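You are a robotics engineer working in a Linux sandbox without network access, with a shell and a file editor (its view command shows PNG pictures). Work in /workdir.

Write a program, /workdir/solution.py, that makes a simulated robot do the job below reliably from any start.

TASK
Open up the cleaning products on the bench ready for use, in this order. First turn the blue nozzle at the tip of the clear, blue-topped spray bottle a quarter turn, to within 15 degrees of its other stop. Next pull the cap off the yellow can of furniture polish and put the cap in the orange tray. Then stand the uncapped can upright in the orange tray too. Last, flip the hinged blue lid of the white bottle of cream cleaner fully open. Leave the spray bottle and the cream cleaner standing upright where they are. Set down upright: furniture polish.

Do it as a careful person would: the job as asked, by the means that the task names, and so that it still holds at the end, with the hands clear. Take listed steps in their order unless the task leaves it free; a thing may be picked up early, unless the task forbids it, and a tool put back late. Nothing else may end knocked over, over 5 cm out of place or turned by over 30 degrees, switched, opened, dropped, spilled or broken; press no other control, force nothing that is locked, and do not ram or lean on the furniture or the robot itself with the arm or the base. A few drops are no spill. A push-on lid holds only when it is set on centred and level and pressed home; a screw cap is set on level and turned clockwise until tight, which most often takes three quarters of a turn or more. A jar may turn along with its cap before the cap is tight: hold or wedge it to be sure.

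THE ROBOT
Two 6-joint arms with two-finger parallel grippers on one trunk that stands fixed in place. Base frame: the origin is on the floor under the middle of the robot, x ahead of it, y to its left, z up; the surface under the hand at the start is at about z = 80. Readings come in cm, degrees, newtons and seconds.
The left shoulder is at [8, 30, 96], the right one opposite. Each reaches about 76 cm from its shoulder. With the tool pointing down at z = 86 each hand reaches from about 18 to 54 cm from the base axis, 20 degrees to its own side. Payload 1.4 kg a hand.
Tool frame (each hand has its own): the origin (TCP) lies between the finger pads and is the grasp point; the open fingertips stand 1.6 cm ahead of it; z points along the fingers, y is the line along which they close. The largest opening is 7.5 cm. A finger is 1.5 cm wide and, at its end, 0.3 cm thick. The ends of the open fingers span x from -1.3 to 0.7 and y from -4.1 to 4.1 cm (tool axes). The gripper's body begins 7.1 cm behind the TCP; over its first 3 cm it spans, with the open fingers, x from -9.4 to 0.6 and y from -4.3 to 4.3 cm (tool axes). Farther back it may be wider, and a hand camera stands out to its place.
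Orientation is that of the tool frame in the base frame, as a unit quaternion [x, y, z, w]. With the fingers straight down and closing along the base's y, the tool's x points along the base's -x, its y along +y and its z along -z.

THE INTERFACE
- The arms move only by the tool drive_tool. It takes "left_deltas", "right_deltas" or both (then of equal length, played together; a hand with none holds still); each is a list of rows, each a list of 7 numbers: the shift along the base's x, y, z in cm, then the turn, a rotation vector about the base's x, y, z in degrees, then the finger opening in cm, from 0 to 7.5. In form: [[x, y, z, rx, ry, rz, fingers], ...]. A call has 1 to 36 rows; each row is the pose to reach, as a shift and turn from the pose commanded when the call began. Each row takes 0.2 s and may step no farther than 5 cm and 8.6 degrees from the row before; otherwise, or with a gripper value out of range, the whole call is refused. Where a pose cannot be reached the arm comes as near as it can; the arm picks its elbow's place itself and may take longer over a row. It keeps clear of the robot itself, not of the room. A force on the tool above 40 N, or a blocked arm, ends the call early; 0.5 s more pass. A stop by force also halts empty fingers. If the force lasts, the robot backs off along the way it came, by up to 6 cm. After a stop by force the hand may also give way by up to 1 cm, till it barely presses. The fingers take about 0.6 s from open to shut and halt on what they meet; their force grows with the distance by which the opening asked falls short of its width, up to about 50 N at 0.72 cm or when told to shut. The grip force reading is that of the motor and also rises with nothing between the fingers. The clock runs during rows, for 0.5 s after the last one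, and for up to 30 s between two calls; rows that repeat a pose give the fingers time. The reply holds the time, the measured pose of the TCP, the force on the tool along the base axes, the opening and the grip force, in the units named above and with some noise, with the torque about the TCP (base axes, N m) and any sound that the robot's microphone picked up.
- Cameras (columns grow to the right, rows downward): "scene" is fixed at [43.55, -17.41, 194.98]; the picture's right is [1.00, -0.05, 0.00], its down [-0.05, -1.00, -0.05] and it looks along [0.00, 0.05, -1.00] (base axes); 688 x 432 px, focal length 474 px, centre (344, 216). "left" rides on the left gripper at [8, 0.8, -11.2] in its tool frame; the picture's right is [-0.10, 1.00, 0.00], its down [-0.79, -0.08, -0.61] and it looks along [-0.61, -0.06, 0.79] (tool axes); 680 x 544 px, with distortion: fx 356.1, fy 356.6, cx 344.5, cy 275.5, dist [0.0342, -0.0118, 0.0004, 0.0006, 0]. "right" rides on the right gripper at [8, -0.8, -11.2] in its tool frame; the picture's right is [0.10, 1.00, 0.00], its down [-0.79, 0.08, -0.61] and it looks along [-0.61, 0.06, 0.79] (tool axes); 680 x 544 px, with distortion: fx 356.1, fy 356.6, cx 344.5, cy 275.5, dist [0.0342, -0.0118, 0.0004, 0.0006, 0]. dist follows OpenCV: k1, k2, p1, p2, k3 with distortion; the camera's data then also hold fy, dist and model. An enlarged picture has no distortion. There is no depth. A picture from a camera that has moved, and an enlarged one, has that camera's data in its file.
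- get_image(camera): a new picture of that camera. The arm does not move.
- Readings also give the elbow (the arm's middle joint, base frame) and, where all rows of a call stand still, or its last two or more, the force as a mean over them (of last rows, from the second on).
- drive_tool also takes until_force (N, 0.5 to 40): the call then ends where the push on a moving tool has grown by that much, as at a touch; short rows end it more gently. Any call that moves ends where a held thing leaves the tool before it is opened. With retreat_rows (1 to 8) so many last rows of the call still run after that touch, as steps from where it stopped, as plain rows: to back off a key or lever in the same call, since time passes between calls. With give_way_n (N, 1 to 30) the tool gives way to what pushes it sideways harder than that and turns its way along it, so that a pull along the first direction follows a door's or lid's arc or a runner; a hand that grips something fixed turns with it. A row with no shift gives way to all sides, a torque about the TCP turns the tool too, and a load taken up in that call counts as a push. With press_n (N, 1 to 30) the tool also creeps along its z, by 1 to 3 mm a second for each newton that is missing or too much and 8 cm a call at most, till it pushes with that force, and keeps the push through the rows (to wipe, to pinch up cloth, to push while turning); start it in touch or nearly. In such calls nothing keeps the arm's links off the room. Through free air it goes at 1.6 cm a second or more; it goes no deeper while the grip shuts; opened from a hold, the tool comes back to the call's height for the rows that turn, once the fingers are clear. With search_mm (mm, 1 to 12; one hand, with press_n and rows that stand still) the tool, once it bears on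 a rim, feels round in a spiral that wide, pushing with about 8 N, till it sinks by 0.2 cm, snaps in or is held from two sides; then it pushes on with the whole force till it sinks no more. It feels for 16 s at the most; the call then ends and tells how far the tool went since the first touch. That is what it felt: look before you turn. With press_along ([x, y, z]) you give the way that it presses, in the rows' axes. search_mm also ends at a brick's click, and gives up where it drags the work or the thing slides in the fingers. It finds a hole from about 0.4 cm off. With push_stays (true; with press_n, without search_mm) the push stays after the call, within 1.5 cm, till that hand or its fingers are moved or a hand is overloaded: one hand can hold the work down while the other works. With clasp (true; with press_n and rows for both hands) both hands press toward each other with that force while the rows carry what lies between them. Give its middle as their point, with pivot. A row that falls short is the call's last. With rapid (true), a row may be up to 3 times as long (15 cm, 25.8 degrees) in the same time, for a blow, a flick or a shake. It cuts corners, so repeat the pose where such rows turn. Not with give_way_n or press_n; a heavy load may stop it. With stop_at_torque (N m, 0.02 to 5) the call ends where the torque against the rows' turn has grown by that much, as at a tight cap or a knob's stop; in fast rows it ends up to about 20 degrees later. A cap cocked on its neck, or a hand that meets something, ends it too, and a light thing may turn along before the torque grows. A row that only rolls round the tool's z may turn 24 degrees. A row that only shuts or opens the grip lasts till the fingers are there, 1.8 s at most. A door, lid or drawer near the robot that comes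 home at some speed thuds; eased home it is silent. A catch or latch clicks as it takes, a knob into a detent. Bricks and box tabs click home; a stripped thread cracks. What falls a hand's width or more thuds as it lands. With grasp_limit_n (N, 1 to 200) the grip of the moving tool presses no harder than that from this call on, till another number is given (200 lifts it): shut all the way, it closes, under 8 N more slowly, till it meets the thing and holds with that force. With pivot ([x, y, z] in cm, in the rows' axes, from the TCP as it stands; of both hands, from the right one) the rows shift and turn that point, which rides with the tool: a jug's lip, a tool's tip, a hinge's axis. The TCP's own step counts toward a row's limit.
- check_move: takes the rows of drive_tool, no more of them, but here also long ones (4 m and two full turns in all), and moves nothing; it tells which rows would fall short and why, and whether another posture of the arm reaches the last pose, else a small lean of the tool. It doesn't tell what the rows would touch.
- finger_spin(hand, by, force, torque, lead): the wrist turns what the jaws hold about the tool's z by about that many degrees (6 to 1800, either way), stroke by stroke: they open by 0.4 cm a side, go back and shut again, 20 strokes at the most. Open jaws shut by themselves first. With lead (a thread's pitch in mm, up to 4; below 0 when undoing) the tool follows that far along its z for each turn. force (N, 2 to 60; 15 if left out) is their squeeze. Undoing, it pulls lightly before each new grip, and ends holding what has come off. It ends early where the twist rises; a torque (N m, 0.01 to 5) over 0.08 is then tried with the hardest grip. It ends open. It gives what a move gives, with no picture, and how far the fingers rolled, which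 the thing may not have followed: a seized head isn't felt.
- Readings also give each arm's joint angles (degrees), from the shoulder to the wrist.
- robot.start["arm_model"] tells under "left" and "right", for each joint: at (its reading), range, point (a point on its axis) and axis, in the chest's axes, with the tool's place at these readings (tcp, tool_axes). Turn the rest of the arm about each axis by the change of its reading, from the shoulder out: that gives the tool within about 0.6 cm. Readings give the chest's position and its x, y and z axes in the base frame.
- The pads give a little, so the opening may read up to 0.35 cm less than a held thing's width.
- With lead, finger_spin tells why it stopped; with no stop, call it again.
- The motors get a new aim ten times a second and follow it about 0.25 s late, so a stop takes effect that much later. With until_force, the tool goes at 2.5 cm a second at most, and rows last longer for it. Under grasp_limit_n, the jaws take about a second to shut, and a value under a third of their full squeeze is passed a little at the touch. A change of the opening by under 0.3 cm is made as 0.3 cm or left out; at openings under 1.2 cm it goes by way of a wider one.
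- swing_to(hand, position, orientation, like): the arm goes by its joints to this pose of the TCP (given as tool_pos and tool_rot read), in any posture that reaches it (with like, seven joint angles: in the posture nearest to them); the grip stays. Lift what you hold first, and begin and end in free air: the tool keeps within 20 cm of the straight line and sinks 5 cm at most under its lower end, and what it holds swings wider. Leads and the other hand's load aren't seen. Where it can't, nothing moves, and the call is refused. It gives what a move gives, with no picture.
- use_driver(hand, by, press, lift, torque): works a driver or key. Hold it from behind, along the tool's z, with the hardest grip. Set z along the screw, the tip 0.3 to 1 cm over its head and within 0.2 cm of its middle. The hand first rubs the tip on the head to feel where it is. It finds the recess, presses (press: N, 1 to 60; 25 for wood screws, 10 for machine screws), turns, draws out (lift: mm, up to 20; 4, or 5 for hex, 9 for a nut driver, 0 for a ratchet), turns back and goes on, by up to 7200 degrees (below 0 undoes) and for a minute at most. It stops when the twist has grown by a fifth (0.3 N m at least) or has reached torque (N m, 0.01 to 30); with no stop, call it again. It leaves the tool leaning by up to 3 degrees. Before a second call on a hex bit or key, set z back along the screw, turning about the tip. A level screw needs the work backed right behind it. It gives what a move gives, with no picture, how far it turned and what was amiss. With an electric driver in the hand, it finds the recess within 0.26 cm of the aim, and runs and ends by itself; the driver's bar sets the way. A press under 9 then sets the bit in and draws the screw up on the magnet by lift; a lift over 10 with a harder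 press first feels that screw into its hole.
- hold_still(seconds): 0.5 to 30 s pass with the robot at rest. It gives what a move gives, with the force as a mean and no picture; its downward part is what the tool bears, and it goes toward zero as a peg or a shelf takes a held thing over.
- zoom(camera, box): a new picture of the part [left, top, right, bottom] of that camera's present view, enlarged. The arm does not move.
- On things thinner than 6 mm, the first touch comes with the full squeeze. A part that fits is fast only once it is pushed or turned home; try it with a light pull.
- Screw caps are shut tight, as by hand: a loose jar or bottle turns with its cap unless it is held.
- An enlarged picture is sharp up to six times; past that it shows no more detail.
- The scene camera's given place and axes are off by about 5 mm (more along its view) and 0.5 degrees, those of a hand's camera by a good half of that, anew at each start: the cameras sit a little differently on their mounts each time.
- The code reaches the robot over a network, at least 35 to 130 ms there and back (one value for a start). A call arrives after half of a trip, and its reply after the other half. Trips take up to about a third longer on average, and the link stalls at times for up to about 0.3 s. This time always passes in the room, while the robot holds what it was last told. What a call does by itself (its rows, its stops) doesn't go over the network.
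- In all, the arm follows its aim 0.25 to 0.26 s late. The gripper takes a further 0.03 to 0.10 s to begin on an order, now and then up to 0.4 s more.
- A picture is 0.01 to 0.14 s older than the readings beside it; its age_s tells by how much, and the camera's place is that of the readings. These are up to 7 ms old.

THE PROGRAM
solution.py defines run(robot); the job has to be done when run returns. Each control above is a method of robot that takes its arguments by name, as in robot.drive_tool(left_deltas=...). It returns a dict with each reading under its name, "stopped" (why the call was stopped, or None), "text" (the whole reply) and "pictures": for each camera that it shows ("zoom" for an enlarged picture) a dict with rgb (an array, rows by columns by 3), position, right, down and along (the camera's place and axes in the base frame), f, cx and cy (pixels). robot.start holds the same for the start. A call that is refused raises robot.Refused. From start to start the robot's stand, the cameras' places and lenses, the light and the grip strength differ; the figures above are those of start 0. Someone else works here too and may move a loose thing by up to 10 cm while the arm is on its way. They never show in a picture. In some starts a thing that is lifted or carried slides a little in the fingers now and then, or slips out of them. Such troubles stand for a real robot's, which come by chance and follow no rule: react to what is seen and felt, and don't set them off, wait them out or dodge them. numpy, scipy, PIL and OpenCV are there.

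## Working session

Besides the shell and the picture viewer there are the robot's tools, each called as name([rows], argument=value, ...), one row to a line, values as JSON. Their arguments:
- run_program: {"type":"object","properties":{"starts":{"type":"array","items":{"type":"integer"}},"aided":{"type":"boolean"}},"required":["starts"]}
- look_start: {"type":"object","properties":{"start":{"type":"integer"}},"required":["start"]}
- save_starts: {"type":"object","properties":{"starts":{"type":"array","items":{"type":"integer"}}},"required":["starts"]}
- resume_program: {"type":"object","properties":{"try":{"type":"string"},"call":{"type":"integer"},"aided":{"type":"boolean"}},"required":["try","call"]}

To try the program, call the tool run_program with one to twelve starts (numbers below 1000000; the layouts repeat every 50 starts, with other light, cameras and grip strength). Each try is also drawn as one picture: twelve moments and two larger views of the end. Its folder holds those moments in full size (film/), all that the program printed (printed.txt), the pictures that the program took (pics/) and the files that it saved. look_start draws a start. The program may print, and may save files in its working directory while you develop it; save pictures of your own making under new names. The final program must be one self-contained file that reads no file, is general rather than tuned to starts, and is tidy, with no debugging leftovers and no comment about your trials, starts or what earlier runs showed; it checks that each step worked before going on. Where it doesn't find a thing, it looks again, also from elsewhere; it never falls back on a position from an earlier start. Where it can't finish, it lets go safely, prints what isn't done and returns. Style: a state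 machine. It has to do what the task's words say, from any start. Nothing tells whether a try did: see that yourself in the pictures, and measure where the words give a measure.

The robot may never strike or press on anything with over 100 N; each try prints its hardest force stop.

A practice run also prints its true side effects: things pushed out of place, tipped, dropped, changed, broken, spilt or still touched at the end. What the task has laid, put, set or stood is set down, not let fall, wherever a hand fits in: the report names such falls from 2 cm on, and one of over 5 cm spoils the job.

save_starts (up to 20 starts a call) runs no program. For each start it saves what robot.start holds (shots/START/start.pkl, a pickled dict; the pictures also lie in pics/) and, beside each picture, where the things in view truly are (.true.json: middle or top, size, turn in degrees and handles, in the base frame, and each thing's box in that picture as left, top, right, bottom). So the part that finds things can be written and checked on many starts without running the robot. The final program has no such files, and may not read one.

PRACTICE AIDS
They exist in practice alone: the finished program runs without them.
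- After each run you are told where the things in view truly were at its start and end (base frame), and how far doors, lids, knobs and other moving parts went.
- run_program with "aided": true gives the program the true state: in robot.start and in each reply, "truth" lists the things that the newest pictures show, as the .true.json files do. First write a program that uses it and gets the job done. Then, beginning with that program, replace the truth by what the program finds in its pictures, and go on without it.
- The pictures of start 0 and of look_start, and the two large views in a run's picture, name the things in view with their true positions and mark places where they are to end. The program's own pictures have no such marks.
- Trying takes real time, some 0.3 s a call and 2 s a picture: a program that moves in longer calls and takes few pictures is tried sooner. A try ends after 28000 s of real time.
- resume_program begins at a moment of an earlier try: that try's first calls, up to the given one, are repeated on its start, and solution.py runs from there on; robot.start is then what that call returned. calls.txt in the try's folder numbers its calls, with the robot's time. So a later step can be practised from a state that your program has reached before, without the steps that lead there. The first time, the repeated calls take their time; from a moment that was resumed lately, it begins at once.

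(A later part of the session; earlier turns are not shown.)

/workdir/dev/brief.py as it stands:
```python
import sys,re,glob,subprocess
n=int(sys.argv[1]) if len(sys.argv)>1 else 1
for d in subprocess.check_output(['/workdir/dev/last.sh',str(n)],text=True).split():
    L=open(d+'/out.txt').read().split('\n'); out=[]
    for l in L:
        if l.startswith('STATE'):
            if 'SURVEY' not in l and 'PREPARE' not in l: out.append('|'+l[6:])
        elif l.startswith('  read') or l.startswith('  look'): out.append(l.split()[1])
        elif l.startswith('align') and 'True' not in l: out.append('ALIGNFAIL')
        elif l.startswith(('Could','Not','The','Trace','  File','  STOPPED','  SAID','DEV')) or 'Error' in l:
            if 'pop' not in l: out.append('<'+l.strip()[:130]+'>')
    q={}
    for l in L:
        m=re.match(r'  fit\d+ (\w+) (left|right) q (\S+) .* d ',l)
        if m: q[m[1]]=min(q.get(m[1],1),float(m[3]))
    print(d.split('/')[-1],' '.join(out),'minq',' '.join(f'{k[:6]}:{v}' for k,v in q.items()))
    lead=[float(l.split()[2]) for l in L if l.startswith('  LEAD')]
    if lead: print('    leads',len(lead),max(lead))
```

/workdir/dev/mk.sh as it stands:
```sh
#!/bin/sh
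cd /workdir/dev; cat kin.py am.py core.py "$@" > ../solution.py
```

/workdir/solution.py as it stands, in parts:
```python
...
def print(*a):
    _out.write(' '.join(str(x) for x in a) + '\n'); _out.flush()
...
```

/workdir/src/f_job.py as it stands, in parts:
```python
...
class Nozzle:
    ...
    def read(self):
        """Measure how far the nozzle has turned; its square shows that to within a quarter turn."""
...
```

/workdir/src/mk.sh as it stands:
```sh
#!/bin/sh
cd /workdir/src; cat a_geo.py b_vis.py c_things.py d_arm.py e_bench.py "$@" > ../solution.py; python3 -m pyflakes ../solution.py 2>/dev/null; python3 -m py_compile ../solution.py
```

run_program(starts=[100159,100219,20609,100214,40009,40003,41009,41000], aided=true)

```text
start 100159: the program ran to its end; ended at 263 s after 227 calls; force stops 0; side effects: none; picture: runs/065_start100159/film.png
truly, at the start (base frame, cm): blue nozzle middle [55.0, 0.4, 106.4], turned to 0.0 degrees (shut 0.0, open 90.0); furniture polish can middle [42.0, 11.0, 89.7], turned -90.0 degrees; tray top [48.0, 30.0, 80.4], turned 0.0 degrees; cream cleaner flip lid middle [52.0, -29.0, 101.0], turned to -0.0 degrees (shut 0.0, open 150.0); plastic tray middle [48.0, 30.0, 82.6], turned 0.0 degrees; checked cloth middle [53.4, 31.0, 80.7], its own corners [[59.6, 37.7, 80.9], [59.2, 38.0, 81.0], [59.4, 36.2, 81.3], [58.9, 36.1, 81.3]], 26% lying open; cream cleaner middle [52.0, -29.0, 90.3], turned -90.0 degrees; lid middle [42.0, 11.0, 99.0], turned -90.0 degrees; blue-topped spray bottle middle [55.0, -5.0, 90.7], turned -90.0 degrees; blue trigger middle [55.0, 0.5, 102.8], turned to -0.0 degrees (shut 0.0, open 30.0); spray head middle [55.0, -4.8, 94.1], turned -90.0 degrees; measuring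 jug middle [82.5, 25.0, 87.2], turned 110.0 degrees
truly, at the end (base frame, cm): blue nozzle middle [55.7, 0.7, 106.4], turned to 90.0 degrees (shut 0.0, open 90.0); furniture polish can middle [42.8, 26.0, 90.1], turned -89.0 degrees; tray top [48.0, 30.0, 80.4], turned 0.0 degrees; cream cleaner flip lid middle [55.9, -28.9, 101.4], turned to 150.0 degrees (shut 0.0, open 150.0); cream cleaner middle [51.9, -29.1, 90.3], turned -88.0 degrees; lid middle [42.8, 33.3, 83.0], turned -60.0 degrees; plastic tray middle [48.0, 30.0, 82.6], turned 0.0 degrees; checked cloth middle [53.4, 31.0, 80.7], its own corners [[59.6, 37.7, 80.9], [59.2, 38.0, 81.0], [59.5, 36.2, 81.3], [58.9, 36.1, 81.3]], 26% lying open
truly, parts that move: blue nozzle turns from 0 (shut) to 90 (open) degrees: 0 at the start, 0 to 90 on the way, 90 at the end; cream cleaner flip lid turns from 0 (shut) to 150 (open) degrees: -0 at the start, -0 to 150 on the way, 150 at the end; blue trigger turns from 0 (shut) to 30 (open) degrees: -0 at the start, -0 to -0 on the way, -0 at the end

start 100219: the program ran to its end; ended at 260 s after 236 calls; force stops 0; side effects: none; picture: runs/065_start100219/film.png
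truly, at the start (base frame, cm): blue nozzle middle [55.0, 0.4, 106.4], turned to 0.0 degrees (shut 0.0, open 90.0); furniture polish can middle [42.0, 11.0, 89.7], turned -90.0 degrees; tray top [48.0, 30.0, 80.4], turned 0.0 degrees; cream cleaner flip lid middle [52.0, -29.0, 101.0], turned to -0.0 degrees (shut 0.0, open 150.0); plastic tray middle [48.0, 30.0, 82.6], turned 0.0 degrees; checked cloth middle [53.4, 31.0, 80.7], its own corners [[59.6, 37.7, 80.9], [59.2, 38.0, 81.0], [59.4, 36.2, 81.3], [58.9, 36.1, 81.3]], 26% lying open; cream cleaner middle [52.0, -29.0, 90.3], turned -90.0 degrees; lid middle [42.0, 11.0, 99.0], turned -90.0 degrees; blue-topped spray bottle middle [55.0, -5.0, 90.7], turned -90.0 degrees; blue trigger middle [55.0, 0.5, 102.8], turned to -0.0 degrees (shut 0.0, open 30.0); spray head middle [55.0, -4.8, 94.1], turned -90.0 degrees; measuring jug middle [82.5, 25.0, 87.2], turned 110.0 degrees
truly, at the end (base frame, cm): blue nozzle middle [55.0, 0.4, 106.4], turned to 86.9 degrees (shut 0.0, open 90.0); furniture polish can middle [41.1, 26.5, 90.1], turned -88.0 degrees; tray top [48.0, 30.0, 80.4], turned 0.0 degrees; cream cleaner flip lid middle [56.0, -28.9, 101.4], turned to 150.0 degrees (shut 0.0, open 150.0); cream cleaner middle [52.0, -28.9, 90.3], turned -89.0 degrees; lid middle [42.5, 33.4, 83.0], turned -66.0 degrees; plastic tray middle [48.0, 30.0, 82.6], turned 0.0 degrees; checked cloth middle [53.4, 31.0, 80.7], its own corners [[59.6, 37.7, 80.9], [59.2, 38.0, 81.0], [59.4, 36.2, 81.3], [58.9, 36.1, 81.3]], 26% lying open
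truly, parts that move: blue nozzle turns from 0 (shut) to 90 (open) degrees: 0 at the start, 0 to 86.9 on the way, 86.9 at the end; cream cleaner flip lid turns from 0 (shut) to 150 (open) degrees: -0 at the start, -0 to 150 on the way, 150 at the end; blue trigger turns from 0 (shut) to 30 (open) degrees: -0 at the start, -0 to -0 on the way, -0 at the end

start 20609: the program ran to its end; ended at 305 s after 285 calls; force stops 0; side effects: none; picture: runs/065_start20609/film.png
truly, at the start (base frame, cm): blue nozzle middle [55.0, 0.4, 106.4], turned to 0.0 degrees (shut 0.0, open 90.0); furniture polish can middle [42.0, 11.0, 89.7], turned -90.0 degrees; tray top [48.0, 30.0, 80.4], turned 0.0 degrees; cream cleaner flip lid middle [52.0, -29.0, 101.0], turned to -0.0 degrees (shut 0.0, open 150.0); plastic tray middle [48.0, 30.0, 82.6], turned 0.0 degrees; checked cloth middle [53.4, 31.0, 80.7], its own corners [[59.6, 37.7, 80.9], [59.2, 38.0, 81.0], [59.4, 36.2, 81.3], [58.9, 36.1, 81.3]], 26% lying open; cream cleaner middle [52.0, -29.0, 90.3], turned -90.0 degrees; lid middle [42.0, 11.0, 99.0], turned -90.0 degrees; blue-topped spray bottle middle [55.0, -5.0, 90.7], turned -90.0 degrees; blue trigger middle [55.0, 0.5, 102.8], turned to -0.0 degrees (shut 0.0, open 30.0); spray head middle [55.0, -4.8, 94.1], turned -90.0 degrees; measuring jug middle [82.5, 25.0, 87.2], turned 110.0 degrees
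truly, at the end (base frame, cm): blue nozzle middle [55.2, 0.5, 106.4], turned to 89.6 degrees (shut 0.0, open 90.0); furniture polish can middle [41.8, 26.4, 90.1], turned -94.0 degrees; tray top [48.4, 30.0, 80.4], turned 0.0 degrees; cream cleaner flip lid middle [55.9, -28.9, 101.4], turned to 150.0 degrees (shut 0.0, open 150.0); cream cleaner middle [52.0, -29.0, 90.3], turned -88.0 degrees; lid middle [42.6, 33.0, 83.0], turned -61.0 degrees; plastic tray middle [48.4, 30.0, 82.6], turned 0.0 degrees; checked cloth middle [53.7, 31.0, 80.7], its own corners [[59.9, 37.6, 80.9], [59.6, 37.9, 81.0], [59.8, 36.1, 81.3], [59.3, 36.0, 81.3]], 26% lying open
truly, parts that move: blue nozzle turns from 0 (shut) to 90 (open) degrees: 0 at the start, 0 to 89.6 on the way, 89.6 at the end; cream cleaner flip lid turns from 0 (shut) to 150 (open) degrees: -0 at the start, -0 to 150 on the way, 150 at the end; blue trigger turns from 0 (shut) to 30 (open) degrees: -0 at the start, -0 to -0 on the way, -0 at the end

start 100214: the program ran to its end; ended at 274 s after 247 calls; force stops 0; side effects: none; picture: runs/065_start100214/film.png
truly, at the start (base frame, cm): blue nozzle middle [55.0, 0.4, 106.4], turned to 0.0 degrees (shut 0.0, open 90.0); furniture polish can middle [42.0, 11.0, 89.7], turned -90.0 degrees; tray top [48.0, 30.0, 80.4], turned 0.0 degrees; cream cleaner flip lid middle [52.0, -29.0, 101.0], turned to -0.0 degrees (shut 0.0, open 150.0); plastic tray middle [48.0, 30.0, 82.6], turned 0.0 degrees; checked cloth middle [53.4, 31.0, 80.7], its own corners [[59.6, 37.7, 80.9], [59.2, 38.0, 81.0], [59.4, 36.2, 81.3], [58.9, 36.1, 81.3]], 26% lying open; cream cleaner middle [52.0, -29.0, 90.3], turned -90.0 degrees; lid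 middle [42.0, 11.0, 99.0], turned -90.0 degrees; blue-topped spray bottle middle [55.0, -5.0, 90.7], turned -90.0 degrees; blue trigger middle [55.0, 0.5, 102.8], turned to -0.0 degrees (shut 0.0, open 30.0); spray head middle [55.0, -4.8, 94.1], turned -90.0 degrees; second drawer middle [59.0, 47.0, 56.4], slid to 0.0 (shut 0.0, open 47.5); measuring jug middle [82.5, 25.0, 87.2], turned 110.0 degrees
truly, at the end (base frame, cm): blue nozzle middle [55.6, 0.8, 106.4], turned to 88.5 degrees (shut 0.0, open 90.0); furniture polish can middle [43.2, 25.5, 90.1], turned -89.0 degrees; tray top [48.6, 30.0, 80.4], turned 0.0 degrees; cream cleaner flip lid middle [55.9, -29.2, 101.4], turned to 150.0 degrees (shut 0.0, open 150.0); cream cleaner middle [52.0, -29.0, 90.3], turned -92.0 degrees; lid middle [43.0, 32.4, 83.0], turned -63.0 degrees; plastic tray middle [48.6, 30.0, 82.6], turned 0.0 degrees; checked cloth middle [54.0, 31.0, 80.7], its own corners [[60.2, 37.6, 81.0], [59.8, 37.9, 81.0], [60.0, 36.2, 81.3], [59.5, 36.0, 81.3]], 26% lying open
truly, parts that move: blue nozzle turns from 0 (shut) to 90 (open) degrees: 0 at the start, 0 to 88.5 on the way, 88.5 at the end; cream cleaner flip lid turns from 0 (shut) to 150 (open) degrees: -0 at the start, -0 to 150 on the way, 150 at the end; blue trigger turns from 0 (shut) to 30 (open) degrees: -0 at the start, -0 to -0 on the way, -0 at the end; second drawer slides from 0 (shut) to 475 (open) mm: 0 at the start, 0 to 0 on the way, 0 at the end

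start 40009: the program ran to its end; ended at 292 s after 275 calls; force stops 0; side effects: none; picture: runs/065_start40009/film.png
truly, at the start (base frame, cm): blue nozzle middle [55.0, 0.4, 106.4], turned to 0.0 degrees (shut 0.0, open 90.0); furniture polish can middle [42.0, 11.0, 89.7], turned -90.0 degrees; tray top [48.0, 30.0, 80.4], turned 0.0 degrees; cream cleaner flip lid middle [52.0, -29.0, 101.0], turned to -0.0 degrees (shut 0.0, open 150.0); plastic tray middle [48.0, 30.0, 82.6], turned 0.0 degrees; checked cloth middle [53.4, 31.0, 80.7], its own corners [[59.6, 37.7, 80.9], [59.2, 38.0, 81.0], [59.4, 36.2, 81.3], [58.9, 36.1, 81.3]], 26% lying open; cream cleaner middle [52.0, -29.0, 90.3], turned -90.0 degrees; lid middle [42.0, 11.0, 99.0], turned -90.0 degrees; blue-topped spray bottle middle [55.0, -5.0, 90.7], turned -90.0 degrees; blue trigger middle [55.0, 0.5, 102.8], turned to -0.0 degrees (shut 0.0, open 30.0); spray head middle [55.0, -4.8, 94.1], turned -90.0 degrees; second drawer middle [59.0, 47.0, 56.4], slid to 0.0 (shut 0.0, open 47.5); measuring jug middle [82.5, 25.0, 87.2], turned 110.0 degrees
truly, at the end (base frame, cm): blue nozzle middle [55.2, 0.5, 106.4], turned to 89.0 degrees (shut 0.0, open 90.0); furniture polish can middle [41.7, 25.8, 90.1], turned -85.0 degrees; tray top [48.0, 30.0, 80.4], turned 0.0 degrees; cream cleaner flip lid middle [55.9, -29.1, 101.4], turned to 150.0 degrees (shut 0.0, open 150.0); cream cleaner middle [52.0, -29.0, 90.3], turned -91.0 degrees; lid middle [42.2, 32.9, 83.0], turned -75.0 degrees; plastic tray middle [48.0, 30.0, 82.6], turned 0.0 degrees; checked cloth middle [53.4, 31.0, 80.7], its own corners [[59.6, 37.7, 80.9], [59.2, 38.0, 81.0], [59.4, 36.2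, 81.3], [58.9, 36.1, 81.3]], 26% lying open; spray head middle [55.1, -4.6, 94.1], turned -92.0 degrees
truly, parts that move: blue nozzle turns from 0 (shut) to 90 (open) degrees: 0 at the start, 0 to 89 on the way, 89 at the end; cream cleaner flip lid turns from 0 (shut) to 150 (open) degrees: -0 at the start, -0 to 150 on the way, 150 at the end; blue trigger turns from 0 (shut) to 30 (open) degrees: -0 at the start, -0 to -0 on the way, -0 at the end; second drawer slides from 0 (shut) to 475 (open) mm: 0 at the start, 0 to 0 on the way, 0 at the end; kitchen cleaner trigger turns from 0 (shut) to 20 (open) degrees: -0 at the start, -0 to -0 on the way, -0 at the end

start 40003: the program ran to its end; ended at 292 s after 257 calls; force stops 0; side effects: none; picture: runs/065_start40003/film.png
truly, at the start (base frame, cm): blue nozzle middle [65.0, -4.6, 106.4], turned to 0.0 degrees (shut 0.0, open 90.0); furniture polish can middle [52.0, 6.0, 89.7], turned -90.0 degrees; tray top [58.0, 25.0, 80.4], turned 0.0 degrees; cream cleaner flip lid middle [62.0, -34.0, 101.0], turned to -0.0 degrees (shut 0.0, open 150.0); plastic tray middle [58.0, 25.0, 82.6], turned 0.0 degrees; cream cleaner middle [62.0, -34.0, 90.3], turned -90.0 degrees; checked cloth middle [63.4, 26.0, 80.7], its own corners [[69.6, 32.7, 80.9], [69.2, 33.0, 81.0], [69.4, 31.2, 81.3], [68.9, 31.1, 81.3]], 26% lying open; lid middle [52.0, 6.0, 99.0], turned -90.0 degrees; blue-topped spray bottle middle [65.0, -10.0, 90.7], turned -90.0 degrees; spray head middle [65.0, -9.8, 94.1], turned -90.0 degrees; top drawer middle [69.0, 42.0, 68.6], slid to 0.0 (shut 0.0, open 47.5); blue trigger middle [65.0, -4.5, 102.8], turned to -0.0 degrees (shut 0.0, open 30.0)
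truly, at the end (base frame, cm): blue nozzle middle [65.2, -4.4, 106.4], turned to 88.6 degrees (shut 0.0, open 90.0); furniture polish can middle [51.1, 20.8, 90.1], turned -75.0 degrees; tray top [58.0, 25.0, 80.4], turned 0.0 degrees; cream cleaner flip lid middle [65.9, -34.0, 101.4], turned to 150.0 degrees (shut 0.0, open 150.0); cream cleaner middle [62.0, -33.9, 90.3], turned -91.0 degrees; lid middle [51.8, 27.8, 83.0], turned -61.0 degrees
truly, parts that move: blue nozzle turns from 0 (shut) to 90 (open) degrees: 0 at the start, 0 to 88.6 on the way, 88.6 at the end; cream cleaner flip lid turns from 0 (shut) to 150 (open) degrees: -0 at the start, -0 to 150 on the way, 150 at the end; top drawer slides from 0 (shut) to 475 (open) mm: 0 at the start, 0 to 0 on the way, 0 at the end; blue trigger turns from 0 (shut) to 30 (open) degrees: -0 at the start, -0 to -0 on the way, -0 at the end; second drawer slides from 0 (shut) to 475 (open) mm: 0 at the start, 0 to 0 on the way, 0 at the end; kitchen cleaner trigger turns from 0 (shut) to 20 (open) degrees: -0 at the start, -0 to -0 on the way, -0 at the end

start 41009: the program ran to its end; ended at 433 s after 346 calls; force stops 0; side effects: none; picture: runs/065_start41009/film.png
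truly, at the start (base frame, cm): blue nozzle middle [55.0, 0.4, 106.4], turned to 0.0 degrees (shut 0.0, open 90.0); furniture polish can middle [42.0, 11.0, 89.7], turned -90.0 degrees; tray top [48.0, 30.0, 80.4], turned 0.0 degrees; cream cleaner flip lid middle [52.0, -29.0, 101.0], turned to -0.0 degrees (shut 0.0, open 150.0); plastic tray middle [48.0, 30.0, 82.6], turned 0.0 degrees; checked cloth middle [53.4, 31.0, 80.7], its own corners [[59.6, 37.7, 80.9], [59.2, 38.0, 81.0], [59.4, 36.2, 81.3], [58.9, 36.1, 81.3]], 26% lying open; cream cleaner middle [52.0, -29.0, 90.3], turned -90.0 degrees; lid middle [42.0, 11.0, 99.0], turned -90.0 degrees; blue-topped spray bottle middle [55.0, -5.0, 90.7], turned -90.0 degrees; blue trigger middle [55.0, 0.5, 102.8], turned to -0.0 degrees (shut 0.0, open 30.0); spray head middle [55.0, -4.8, 94.1], turned -90.0 degrees; measuring jug middle [82.5, 25.0, 87.2], turned 110.0 degrees
truly, at the end (base frame, cm): blue nozzle middle [55.3, 0.5, 106.4], turned to 90.0 degrees (shut 0.0, open 90.0); furniture polish can middle [42.3, 26.7, 90.1], turned -100.0 degrees; tray top [48.1, 30.0, 80.4], turned 0.0 degrees; cream cleaner flip lid middle [55.9, -29.0, 101.4], turned to 150.0 degrees (shut 0.0, open 150.0); cream cleaner middle [52.0, -29.0, 90.3], turned -90.0 degrees; lid middle [43.3, 34.6, 83.0], turned -90.0 degrees; plastic tray middle [48.1, 30.0, 82.6], turned 0.0 degrees; checked cloth middle [53.5, 31.0, 80.7], its own corners [[59.7, 37.7, 80.9], [59.3, 37.9, 81.0], [59.6, 36.2, 81.3], [59.0, 36.1, 81.3]], 26% lying open; spray head middle [55.1, -4.6, 94.1], turned -92.0 degrees
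truly, parts that move: blue nozzle turns from 0 (shut) to 90 (open) degrees: 0 at the start, 0 to 90 on the way, 90 at the end; cream cleaner flip lid turns from 0 (shut) to 150 (open) degrees: -0 at the start, -0 to 150 on the way, 150 at the end; blue trigger turns from 0 (shut) to 30 (open) degrees: -0 at the start, -0 to -0 on the way, -0 at the end; kitchen cleaner trigger turns from 0 (shut) to 20 (open) degrees: -0 at the start, -0 to -0 on the way, -0 at the end

start 41000: the program ran to its end; ended at 317 s after 270 calls; force stops 0; side effects: none; picture: runs/065_start41000/film.png
truly, at the start (base frame, cm): blue nozzle middle [60.0, -9.6, 106.4], turned to 0.0 degrees (shut 0.0, open 90.0); furniture polish can middle [47.0, 1.0, 89.7], turned -90.0 degrees; tray top [53.0, 20.0, 80.4], turned 0.0 degrees; cream cleaner flip lid middle [57.0, -39.0, 101.0], turned to -0.0 degrees (shut 0.0, open 150.0); plastic tray middle [53.0, 20.0, 82.6], turned 0.0 degrees; cream cleaner middle [57.0, -39.0, 90.3], turned -90.0 degrees; checked cloth middle [58.4, 21.0, 80.7], its own corners [[64.6, 27.7, 80.9], [64.2, 28.0, 81.0], [64.4, 26.2, 81.3], [63.9, 26.1, 81.3]], 26% lying open; blue-topped spray bottle middle [60.0, -15.0, 90.7], turned -90.0 degrees; spray head middle [60.0, -14.8, 94.1], turned -90.0 degrees; lid middle [47.0, 1.0, 99.0], turned -90.0 degrees; blue trigger middle [60.0, -9.5, 102.8], turned to -0.0 degrees (shut 0.0, open 30.0); top drawer middle [64.0, 37.0, 68.6], slid to 0.0 (shut 0.0, open 47.5); second drawer middle [64.0, 37.0, 56.4], slid to 0.0 (shut 0.0, open 47.5); sponge middle [84.0, -31.0, 81.6]
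truly, at the end (base frame, cm): blue nozzle middle [60.0, -9.6, 106.4], turned to 87.6 degrees (shut 0.0, open 90.0); furniture polish can middle [46.8, 16.6, 90.1], turned -71.0 degrees; tray top [53.0, 20.0, 80.4], turned 0.0 degrees; cream cleaner flip lid middle [60.9, -39.0, 101.4], turned to 150.0 degrees (shut 0.0, open 150.0); cream cleaner middle [57.0, -39.0, 90.3], turned -90.0 degrees; lid middle [48.0, 24.4, 83.0], turned -118.0 degrees; spray head middle [59.9, -14.8, 94.1], turned -91.0 degrees; blue trigger middle [60.0, -9.5, 102.8], turned to -0.0 degrees (shut 0.0, open 30.0); blue-topped spray bottle middle [59.9, -15.0, 90.7], turned -91.0 degrees
truly, parts that move: blue nozzle turns from 0 (shut) to 90 (open) degrees: 0 at the start, 0 to 87.6 on the way, 87.6 at the end; cream cleaner flip lid turns from 0 (shut) to 150 (open) degrees: -0 at the start, -0 to 150 on the way, 150 at the end; blue trigger turns from 0 (shut) to 30 (open) degrees: -0 at the start, -0 to -0 on the way, -0 at the end; top drawer slides from 0 (shut) to 475 (open) mm: 0 at the start, 0 to 0 on the way, 0 at the end; second drawer slides from 0 (shut) to 475 (open) mm: 0 at the start, 0 to 0 on the way, 0 at the end; kitchen cleaner trigger turns from 0 (shut) to 20 (open) degrees: -0 at the start, -0 to -0 on the way, -0 at the end
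```

```bash
cd /workdir; python3 dev/brief.py 8 | sed 's/<DEV[^>]*>//'; cd src; ./mk.sh f_job.py g_main.py; cp ../solution.py ../dev/final_v2.py; awk 'length>120' ../solution.py; wc ../solution.py; diff ../dev/final_v1.py ../solution.py | grep -c '^[<>]'; python3 - <<'E'
import ast,re,collections
s=open('/workdir/solution.py').read(); t=ast.parse(s)
names=collections.Counter(re.findall(r'[A-Za-z_]\w*',s))
for n in ast.walk(t):
    for k in ([n.name] if isinstance(n,(ast.FunctionDef,ast.ClassDef)) else [n.id] if isinstance(n,ast.Name) else [n.attr] if isinstance(n,ast.Attribute) and isinstance(n.ctx,ast.Store) else [a.name.split('.')[0] for a in n.names] if isinstance(n,(ast.Import,ast.ImportFrom)) else []):
        if names[k]==1 and not hasattr(__builtins__,k): print('once',k)
E
sed -n '/def plan(self)/,/def stroke/p' f_job.py | head -26
```

```text
065_start20609  |NOZZLE -0.3(0.0) 44.7(45.0) 89.4(89.6) |UNCAP |STOW_CAP |STOW_CAN <STOPPED stopped in row 4 (right hand): the arm was blocked; the commanded pose is now the measured one> <Could not stand the can upright in the tray: a move was stopped: stopped in row 4 (right hand): the arm was blocked; the commanded> |RECOVER |STOW_CAN <STOPPED stopped in row 9 (right hand): the arm was blocked; the commanded pose is now the measured one> <Could not stand the can upright in the tray: a move was stopped: stopped in row 9 (right hand): the arm was blocked; the commanded> |RECOVER |STOW_CAN |LID 27.0 144.8 151.0 minq SPRAY:0.92 CAPPED:0.62 CAP:0.72 OPEN_C:0.56 FLIP_T:0.79
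    leads 6 4.58
065_start40003  |NOZZLE -0.0(0.0) 45.3(44.8) 89.1(88.6) |UNCAP |STOW_CAP |STOW_CAN |LID 31.6 151.0 minq SPRAY:0.76 CAPPED:0.74 CAP:0.82 OPEN_C:0.59 FLIP_T:0.8
    leads 1 3.13
065_start40009  |NOZZLE 0.2(0.0) 44.9(44.8) 89.0(89.0) |UNCAP |STOW_CAP |STOW_CAN |LID 25.8 150.2 minq SPRAY:0.92 CAPPED:0.75 CAP:0.87 OPEN_C:0.65 FLIP_T:0.81
065_start41000  |NOZZLE -0.2(0.0) 44.1(44.2) 87.7(87.6) |UNCAP |STOW_CAP |STOW_CAN |LID 32.0 152.5 minq SPRAY:0.91 CAPPED:0.75 CAP:0.88 OPEN_C:0.57 FLIP_T:0.79
065_start41009  |NOZZLE -0.3(0.0) 45.3(45.4) 89.7(90.0) |UNCAP |STOW_CAP |STOW_CAN <STOPPED stopped in row 7 (right hand): the held thing left the tool; the commanded pose is now the measured one> <Could not stand the can upright in the tray: a move was stopped: stopped in row 7 (right hand): the held thing left the tool; the > |RECOVER |STOW_CAN |LID <Could not flip the cream cleaner's lid open: the cream cleaner is not where it was.> |RECOVER |LID 25.0 151.7 minq SPRAY:0.85 CAPPED:0.68 CAP:0.66 OPEN_C:0.56 FLIP_T:0.38
065_start100159  |NOZZLE -0.3(0.0) 45.6(45.6) 90.2(90.0) |UNCAP |STOW_CAP |STOW_CAN |LID 31.8 151.4 minq SPRAY:0.85 CAPPED:0.64 CAP:0.8 OPEN_C:0.63 FLIP_T:0.8
065_start100214  |NOZZLE -0.2(0.0) 44.8(45.1) 88.7(88.5) |UNCAP |STOW_CAP |STOW_CAN |LID 29.6 149.2 149.8 minq SPRAY:0.9 CAPPED:0.67 CAP:0.68 OPEN_C:0.59 FLIP_T:0.81
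065_start100219  |NOZZLE -0.2(0.0) 44.1(44.2) 87.2(86.9) |UNCAP |STOW_CAP |STOW_CAN |LID 31.2 150.7 minq SPRAY:0.9 CAPPED:0.66 CAP:0.88 OPEN_C:0.64 FLIP_T:0.81
 1688  9994 85040 ../solution.py
88
once numpy
    def plan(self):
        """The hand's skew and its first and last pitch for the next stroke.

        The jaws hold well on the nozzle's flats and on its corners; in between they slip back toward the flats.
        """
        obstacles = self.bench.obstacles(self.arm, but=[self.spray])
        pitches, options = np.arange(-18, 55, 4), []
        rest = self.AIM - self.angle if self.angle > self.AIM - 52 else 44
        for skew in (15, 22, 8):
            runs = [[self.pose(pitch, skew, *offset) for offset in ((0.5, 0), (1.5, 2), (8, 2))] for pitch in pitches]
            rates = [self.bench.rate(self.arm, poses, obstacles, self.OPENING) for poses in runs]
            for low, high in itertools.combinations(range(len(pitches)), 2):
                first, worst = pitches[high], min(rates[low:high + 1])
                slip = np.interp((self.angle + first) % 90, (0, 15, 30, 38), (0, 15, 15, 0))
                stroke = min(rest + slip, first - pitches[low])
                merit = (stroke - slip) / 4 + min(worst, 3)
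                cost = slip / 5 + abs(skew - 15) / 20 + abs(first - stroke / 2 - 18) / 40
                if worst > 1.2:
                    options.append((merit - cost, skew, first, first - stroke))
        if not options:
            raise Trouble('there is no room to grip the nozzle')
        return max(options)[1:]

    def stroke(self):
    def plan(self):
        """The hand's skew and pitch for prising, and how far it can take the lid."""
```

```bash
cd /workdir; sed -n '/STATE STOW_CAN/,/STATE LID/p' runs/065_start20609/out.txt | grep -v "scene q" | cut -c1-150 | head -60; grep -n -i "block" runs/065_start20609/calls.txt | head
```

```text
STATE STOW_CAN
   T
  sinkage 0.1
  fit42 OPEN_CAN right q 0.61 [41.89 12.04 99.56  0.47  0.26  0.08  0.  ] d [-0.16 -0.02  0.09  0.16  0.    0.08  0.  ]
  check_hold [41.9 12.  99.6  0.5  0.3 -0.   0. ]
   T
  settle 2 [-0.02 -0.07 -0.18]
  sinkage 0.3
  fit43 OPEN_CAN right q 0.59 [ 41.83  11.87 106.41   1.33  -0.28   0.05   0.  ] d [ 0.04 -0.01 -0.03  0.21 -0.02  0.05  0.  ]
  check_hold [ 41.8  11.9 106.4   1.3  -0.3   0.    0. ]
   T can=[41.6, 11.1, 96.5]/1
  plan_landing (array([43.08391605, 26.63509297, 80.4       ]), np.float64(74.3093218610976))
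  STOPPED stopped in row 4 (right hand): the arm was blocked; the commanded pose is now the measured one
Could not stand the can upright in the tray: a move was stopped: stopped in row 4 (right hand): the arm was blocked; the commanded pose is now the mea
STATE RECOVER
   T can=[42.1, 25.1, 94.0]/6
STATE SURVEY
   T
STATE STOW_CAN
   T
  sinkage 0.3
  fit56 OPEN_CAN right q 0.62 [ 42.98  26.7  104.    -4.04   3.01   0.03   0.  ] d [-0.04 -0.02 -0.15 -0.33  0.08  0.03  0.  ]
  check_hold [ 43.   26.7 104.   -4.    3.    0.    0. ]
   T
  settle 1 [-0.01  0.04 -0.72]
  sinkage -0.0
  fit57 OPEN_CAN right q 0.67 [ 43.05  26.79 106.19  -4.44   3.08   0.06   0.  ] d [ 0.06 -0.    0.14 -0.03 -0.14  0.06  0.  ]
  check_hold [ 43.   26.8 106.2  -4.4   3.1   0.    0. ]
   T can=[42.2, 25.0, 96.0]/6
  plan_landing (array([42.03752138, 27.29363067, 80.4       ]), np.float64(72.79032366880001))
  STOPPED stopped in row 9 (right hand): the arm was blocked; the commanded pose is now the measured one
Could not stand the can upright in the tray: a move was stopped: stopped in row 9 (right hand): the arm was blocked; the commanded pose is now the mea
STATE RECOVER
   T can=[41.7, 26.0, 90.2]/2
STATE SURVEY
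   T
STATE STOW_CAN
   T
  sinkage 0.2
  fit62 OPEN_CAN right q 0.58 [ 42.08  27.27 100.41  -1.49   1.11  -0.04   0.  ] d [-0.09  0.02  0.02  0.01 -0.   -0.04  0.  ]
  check_hold [ 42.1  27.3 100.4  -1.5   1.1   0.    0. ]
   T
  LEAD right 4.43
  LEAD right 4.58
  settle 2 [-0.09 -0.07 -0.16]
  sinkage 0.2
  fit63 OPEN_CAN right q 0.56 [ 41.87  26.87 106.4    0.52   0.43   0.06   0.  ] d [ 0.   -0.16 -0.12  0.87  0.2   0.06  0.  ]
  check_hold [ 41.9  26.9 106.4   0.5   0.4   0.    0. ]
   T can=[41.2, 26.1, 96.1]/0
  plan_landing (array([42.03752138, 27.29363067, 80.4       ]), np.float64(73.99327014187863))
  LEAD right 3.85
  LEAD right 3.7
  settle 2 [0.04 0.02 0.16]
  sinkage 0.2
  fit64 OPEN_CAN right q 0.57 [ 42.16  27.37 100.96  -0.28   0.39  -0.01   0.  ] d [ 0.02 -0.02 -0.09  0.22 -0.07 -0.01  0.  ]
  check_hold [ 42.2  27.4 101.   -0.3   0.4   0.    0. ]
   T can=[41.9, 26.2, 90.8]/1
  LEAD right 3.51
  LEAD right 3.14
  release 
```

```bash
cd /workdir; for r in 04 05 06; do n=$(ls -d runs/${r}* | wc -l); b=$(grep -l "was blocked" runs/${r}*/out.txt runs/${r}*/printed.txt 2>/dev/null | xargs -n1 dirname 2>/dev/null | sort -u | xargs -n1 basename | tr '\n' ' '); echo $r $n: $b; done; grep -c LEAD runs/06[45]*/out.txt | grep -v ":0"
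```

```text
04 57: 040_start7000 045_start11005 045_start13009 045_start6009 047_start531 047_start606 047_start612 049_start531
05 49: 051_start649
06 30: 065_start20609
runs/064_start30003/out.txt:1
runs/065_start20609/out.txt:6
runs/065_start40003/out.txt:1
```

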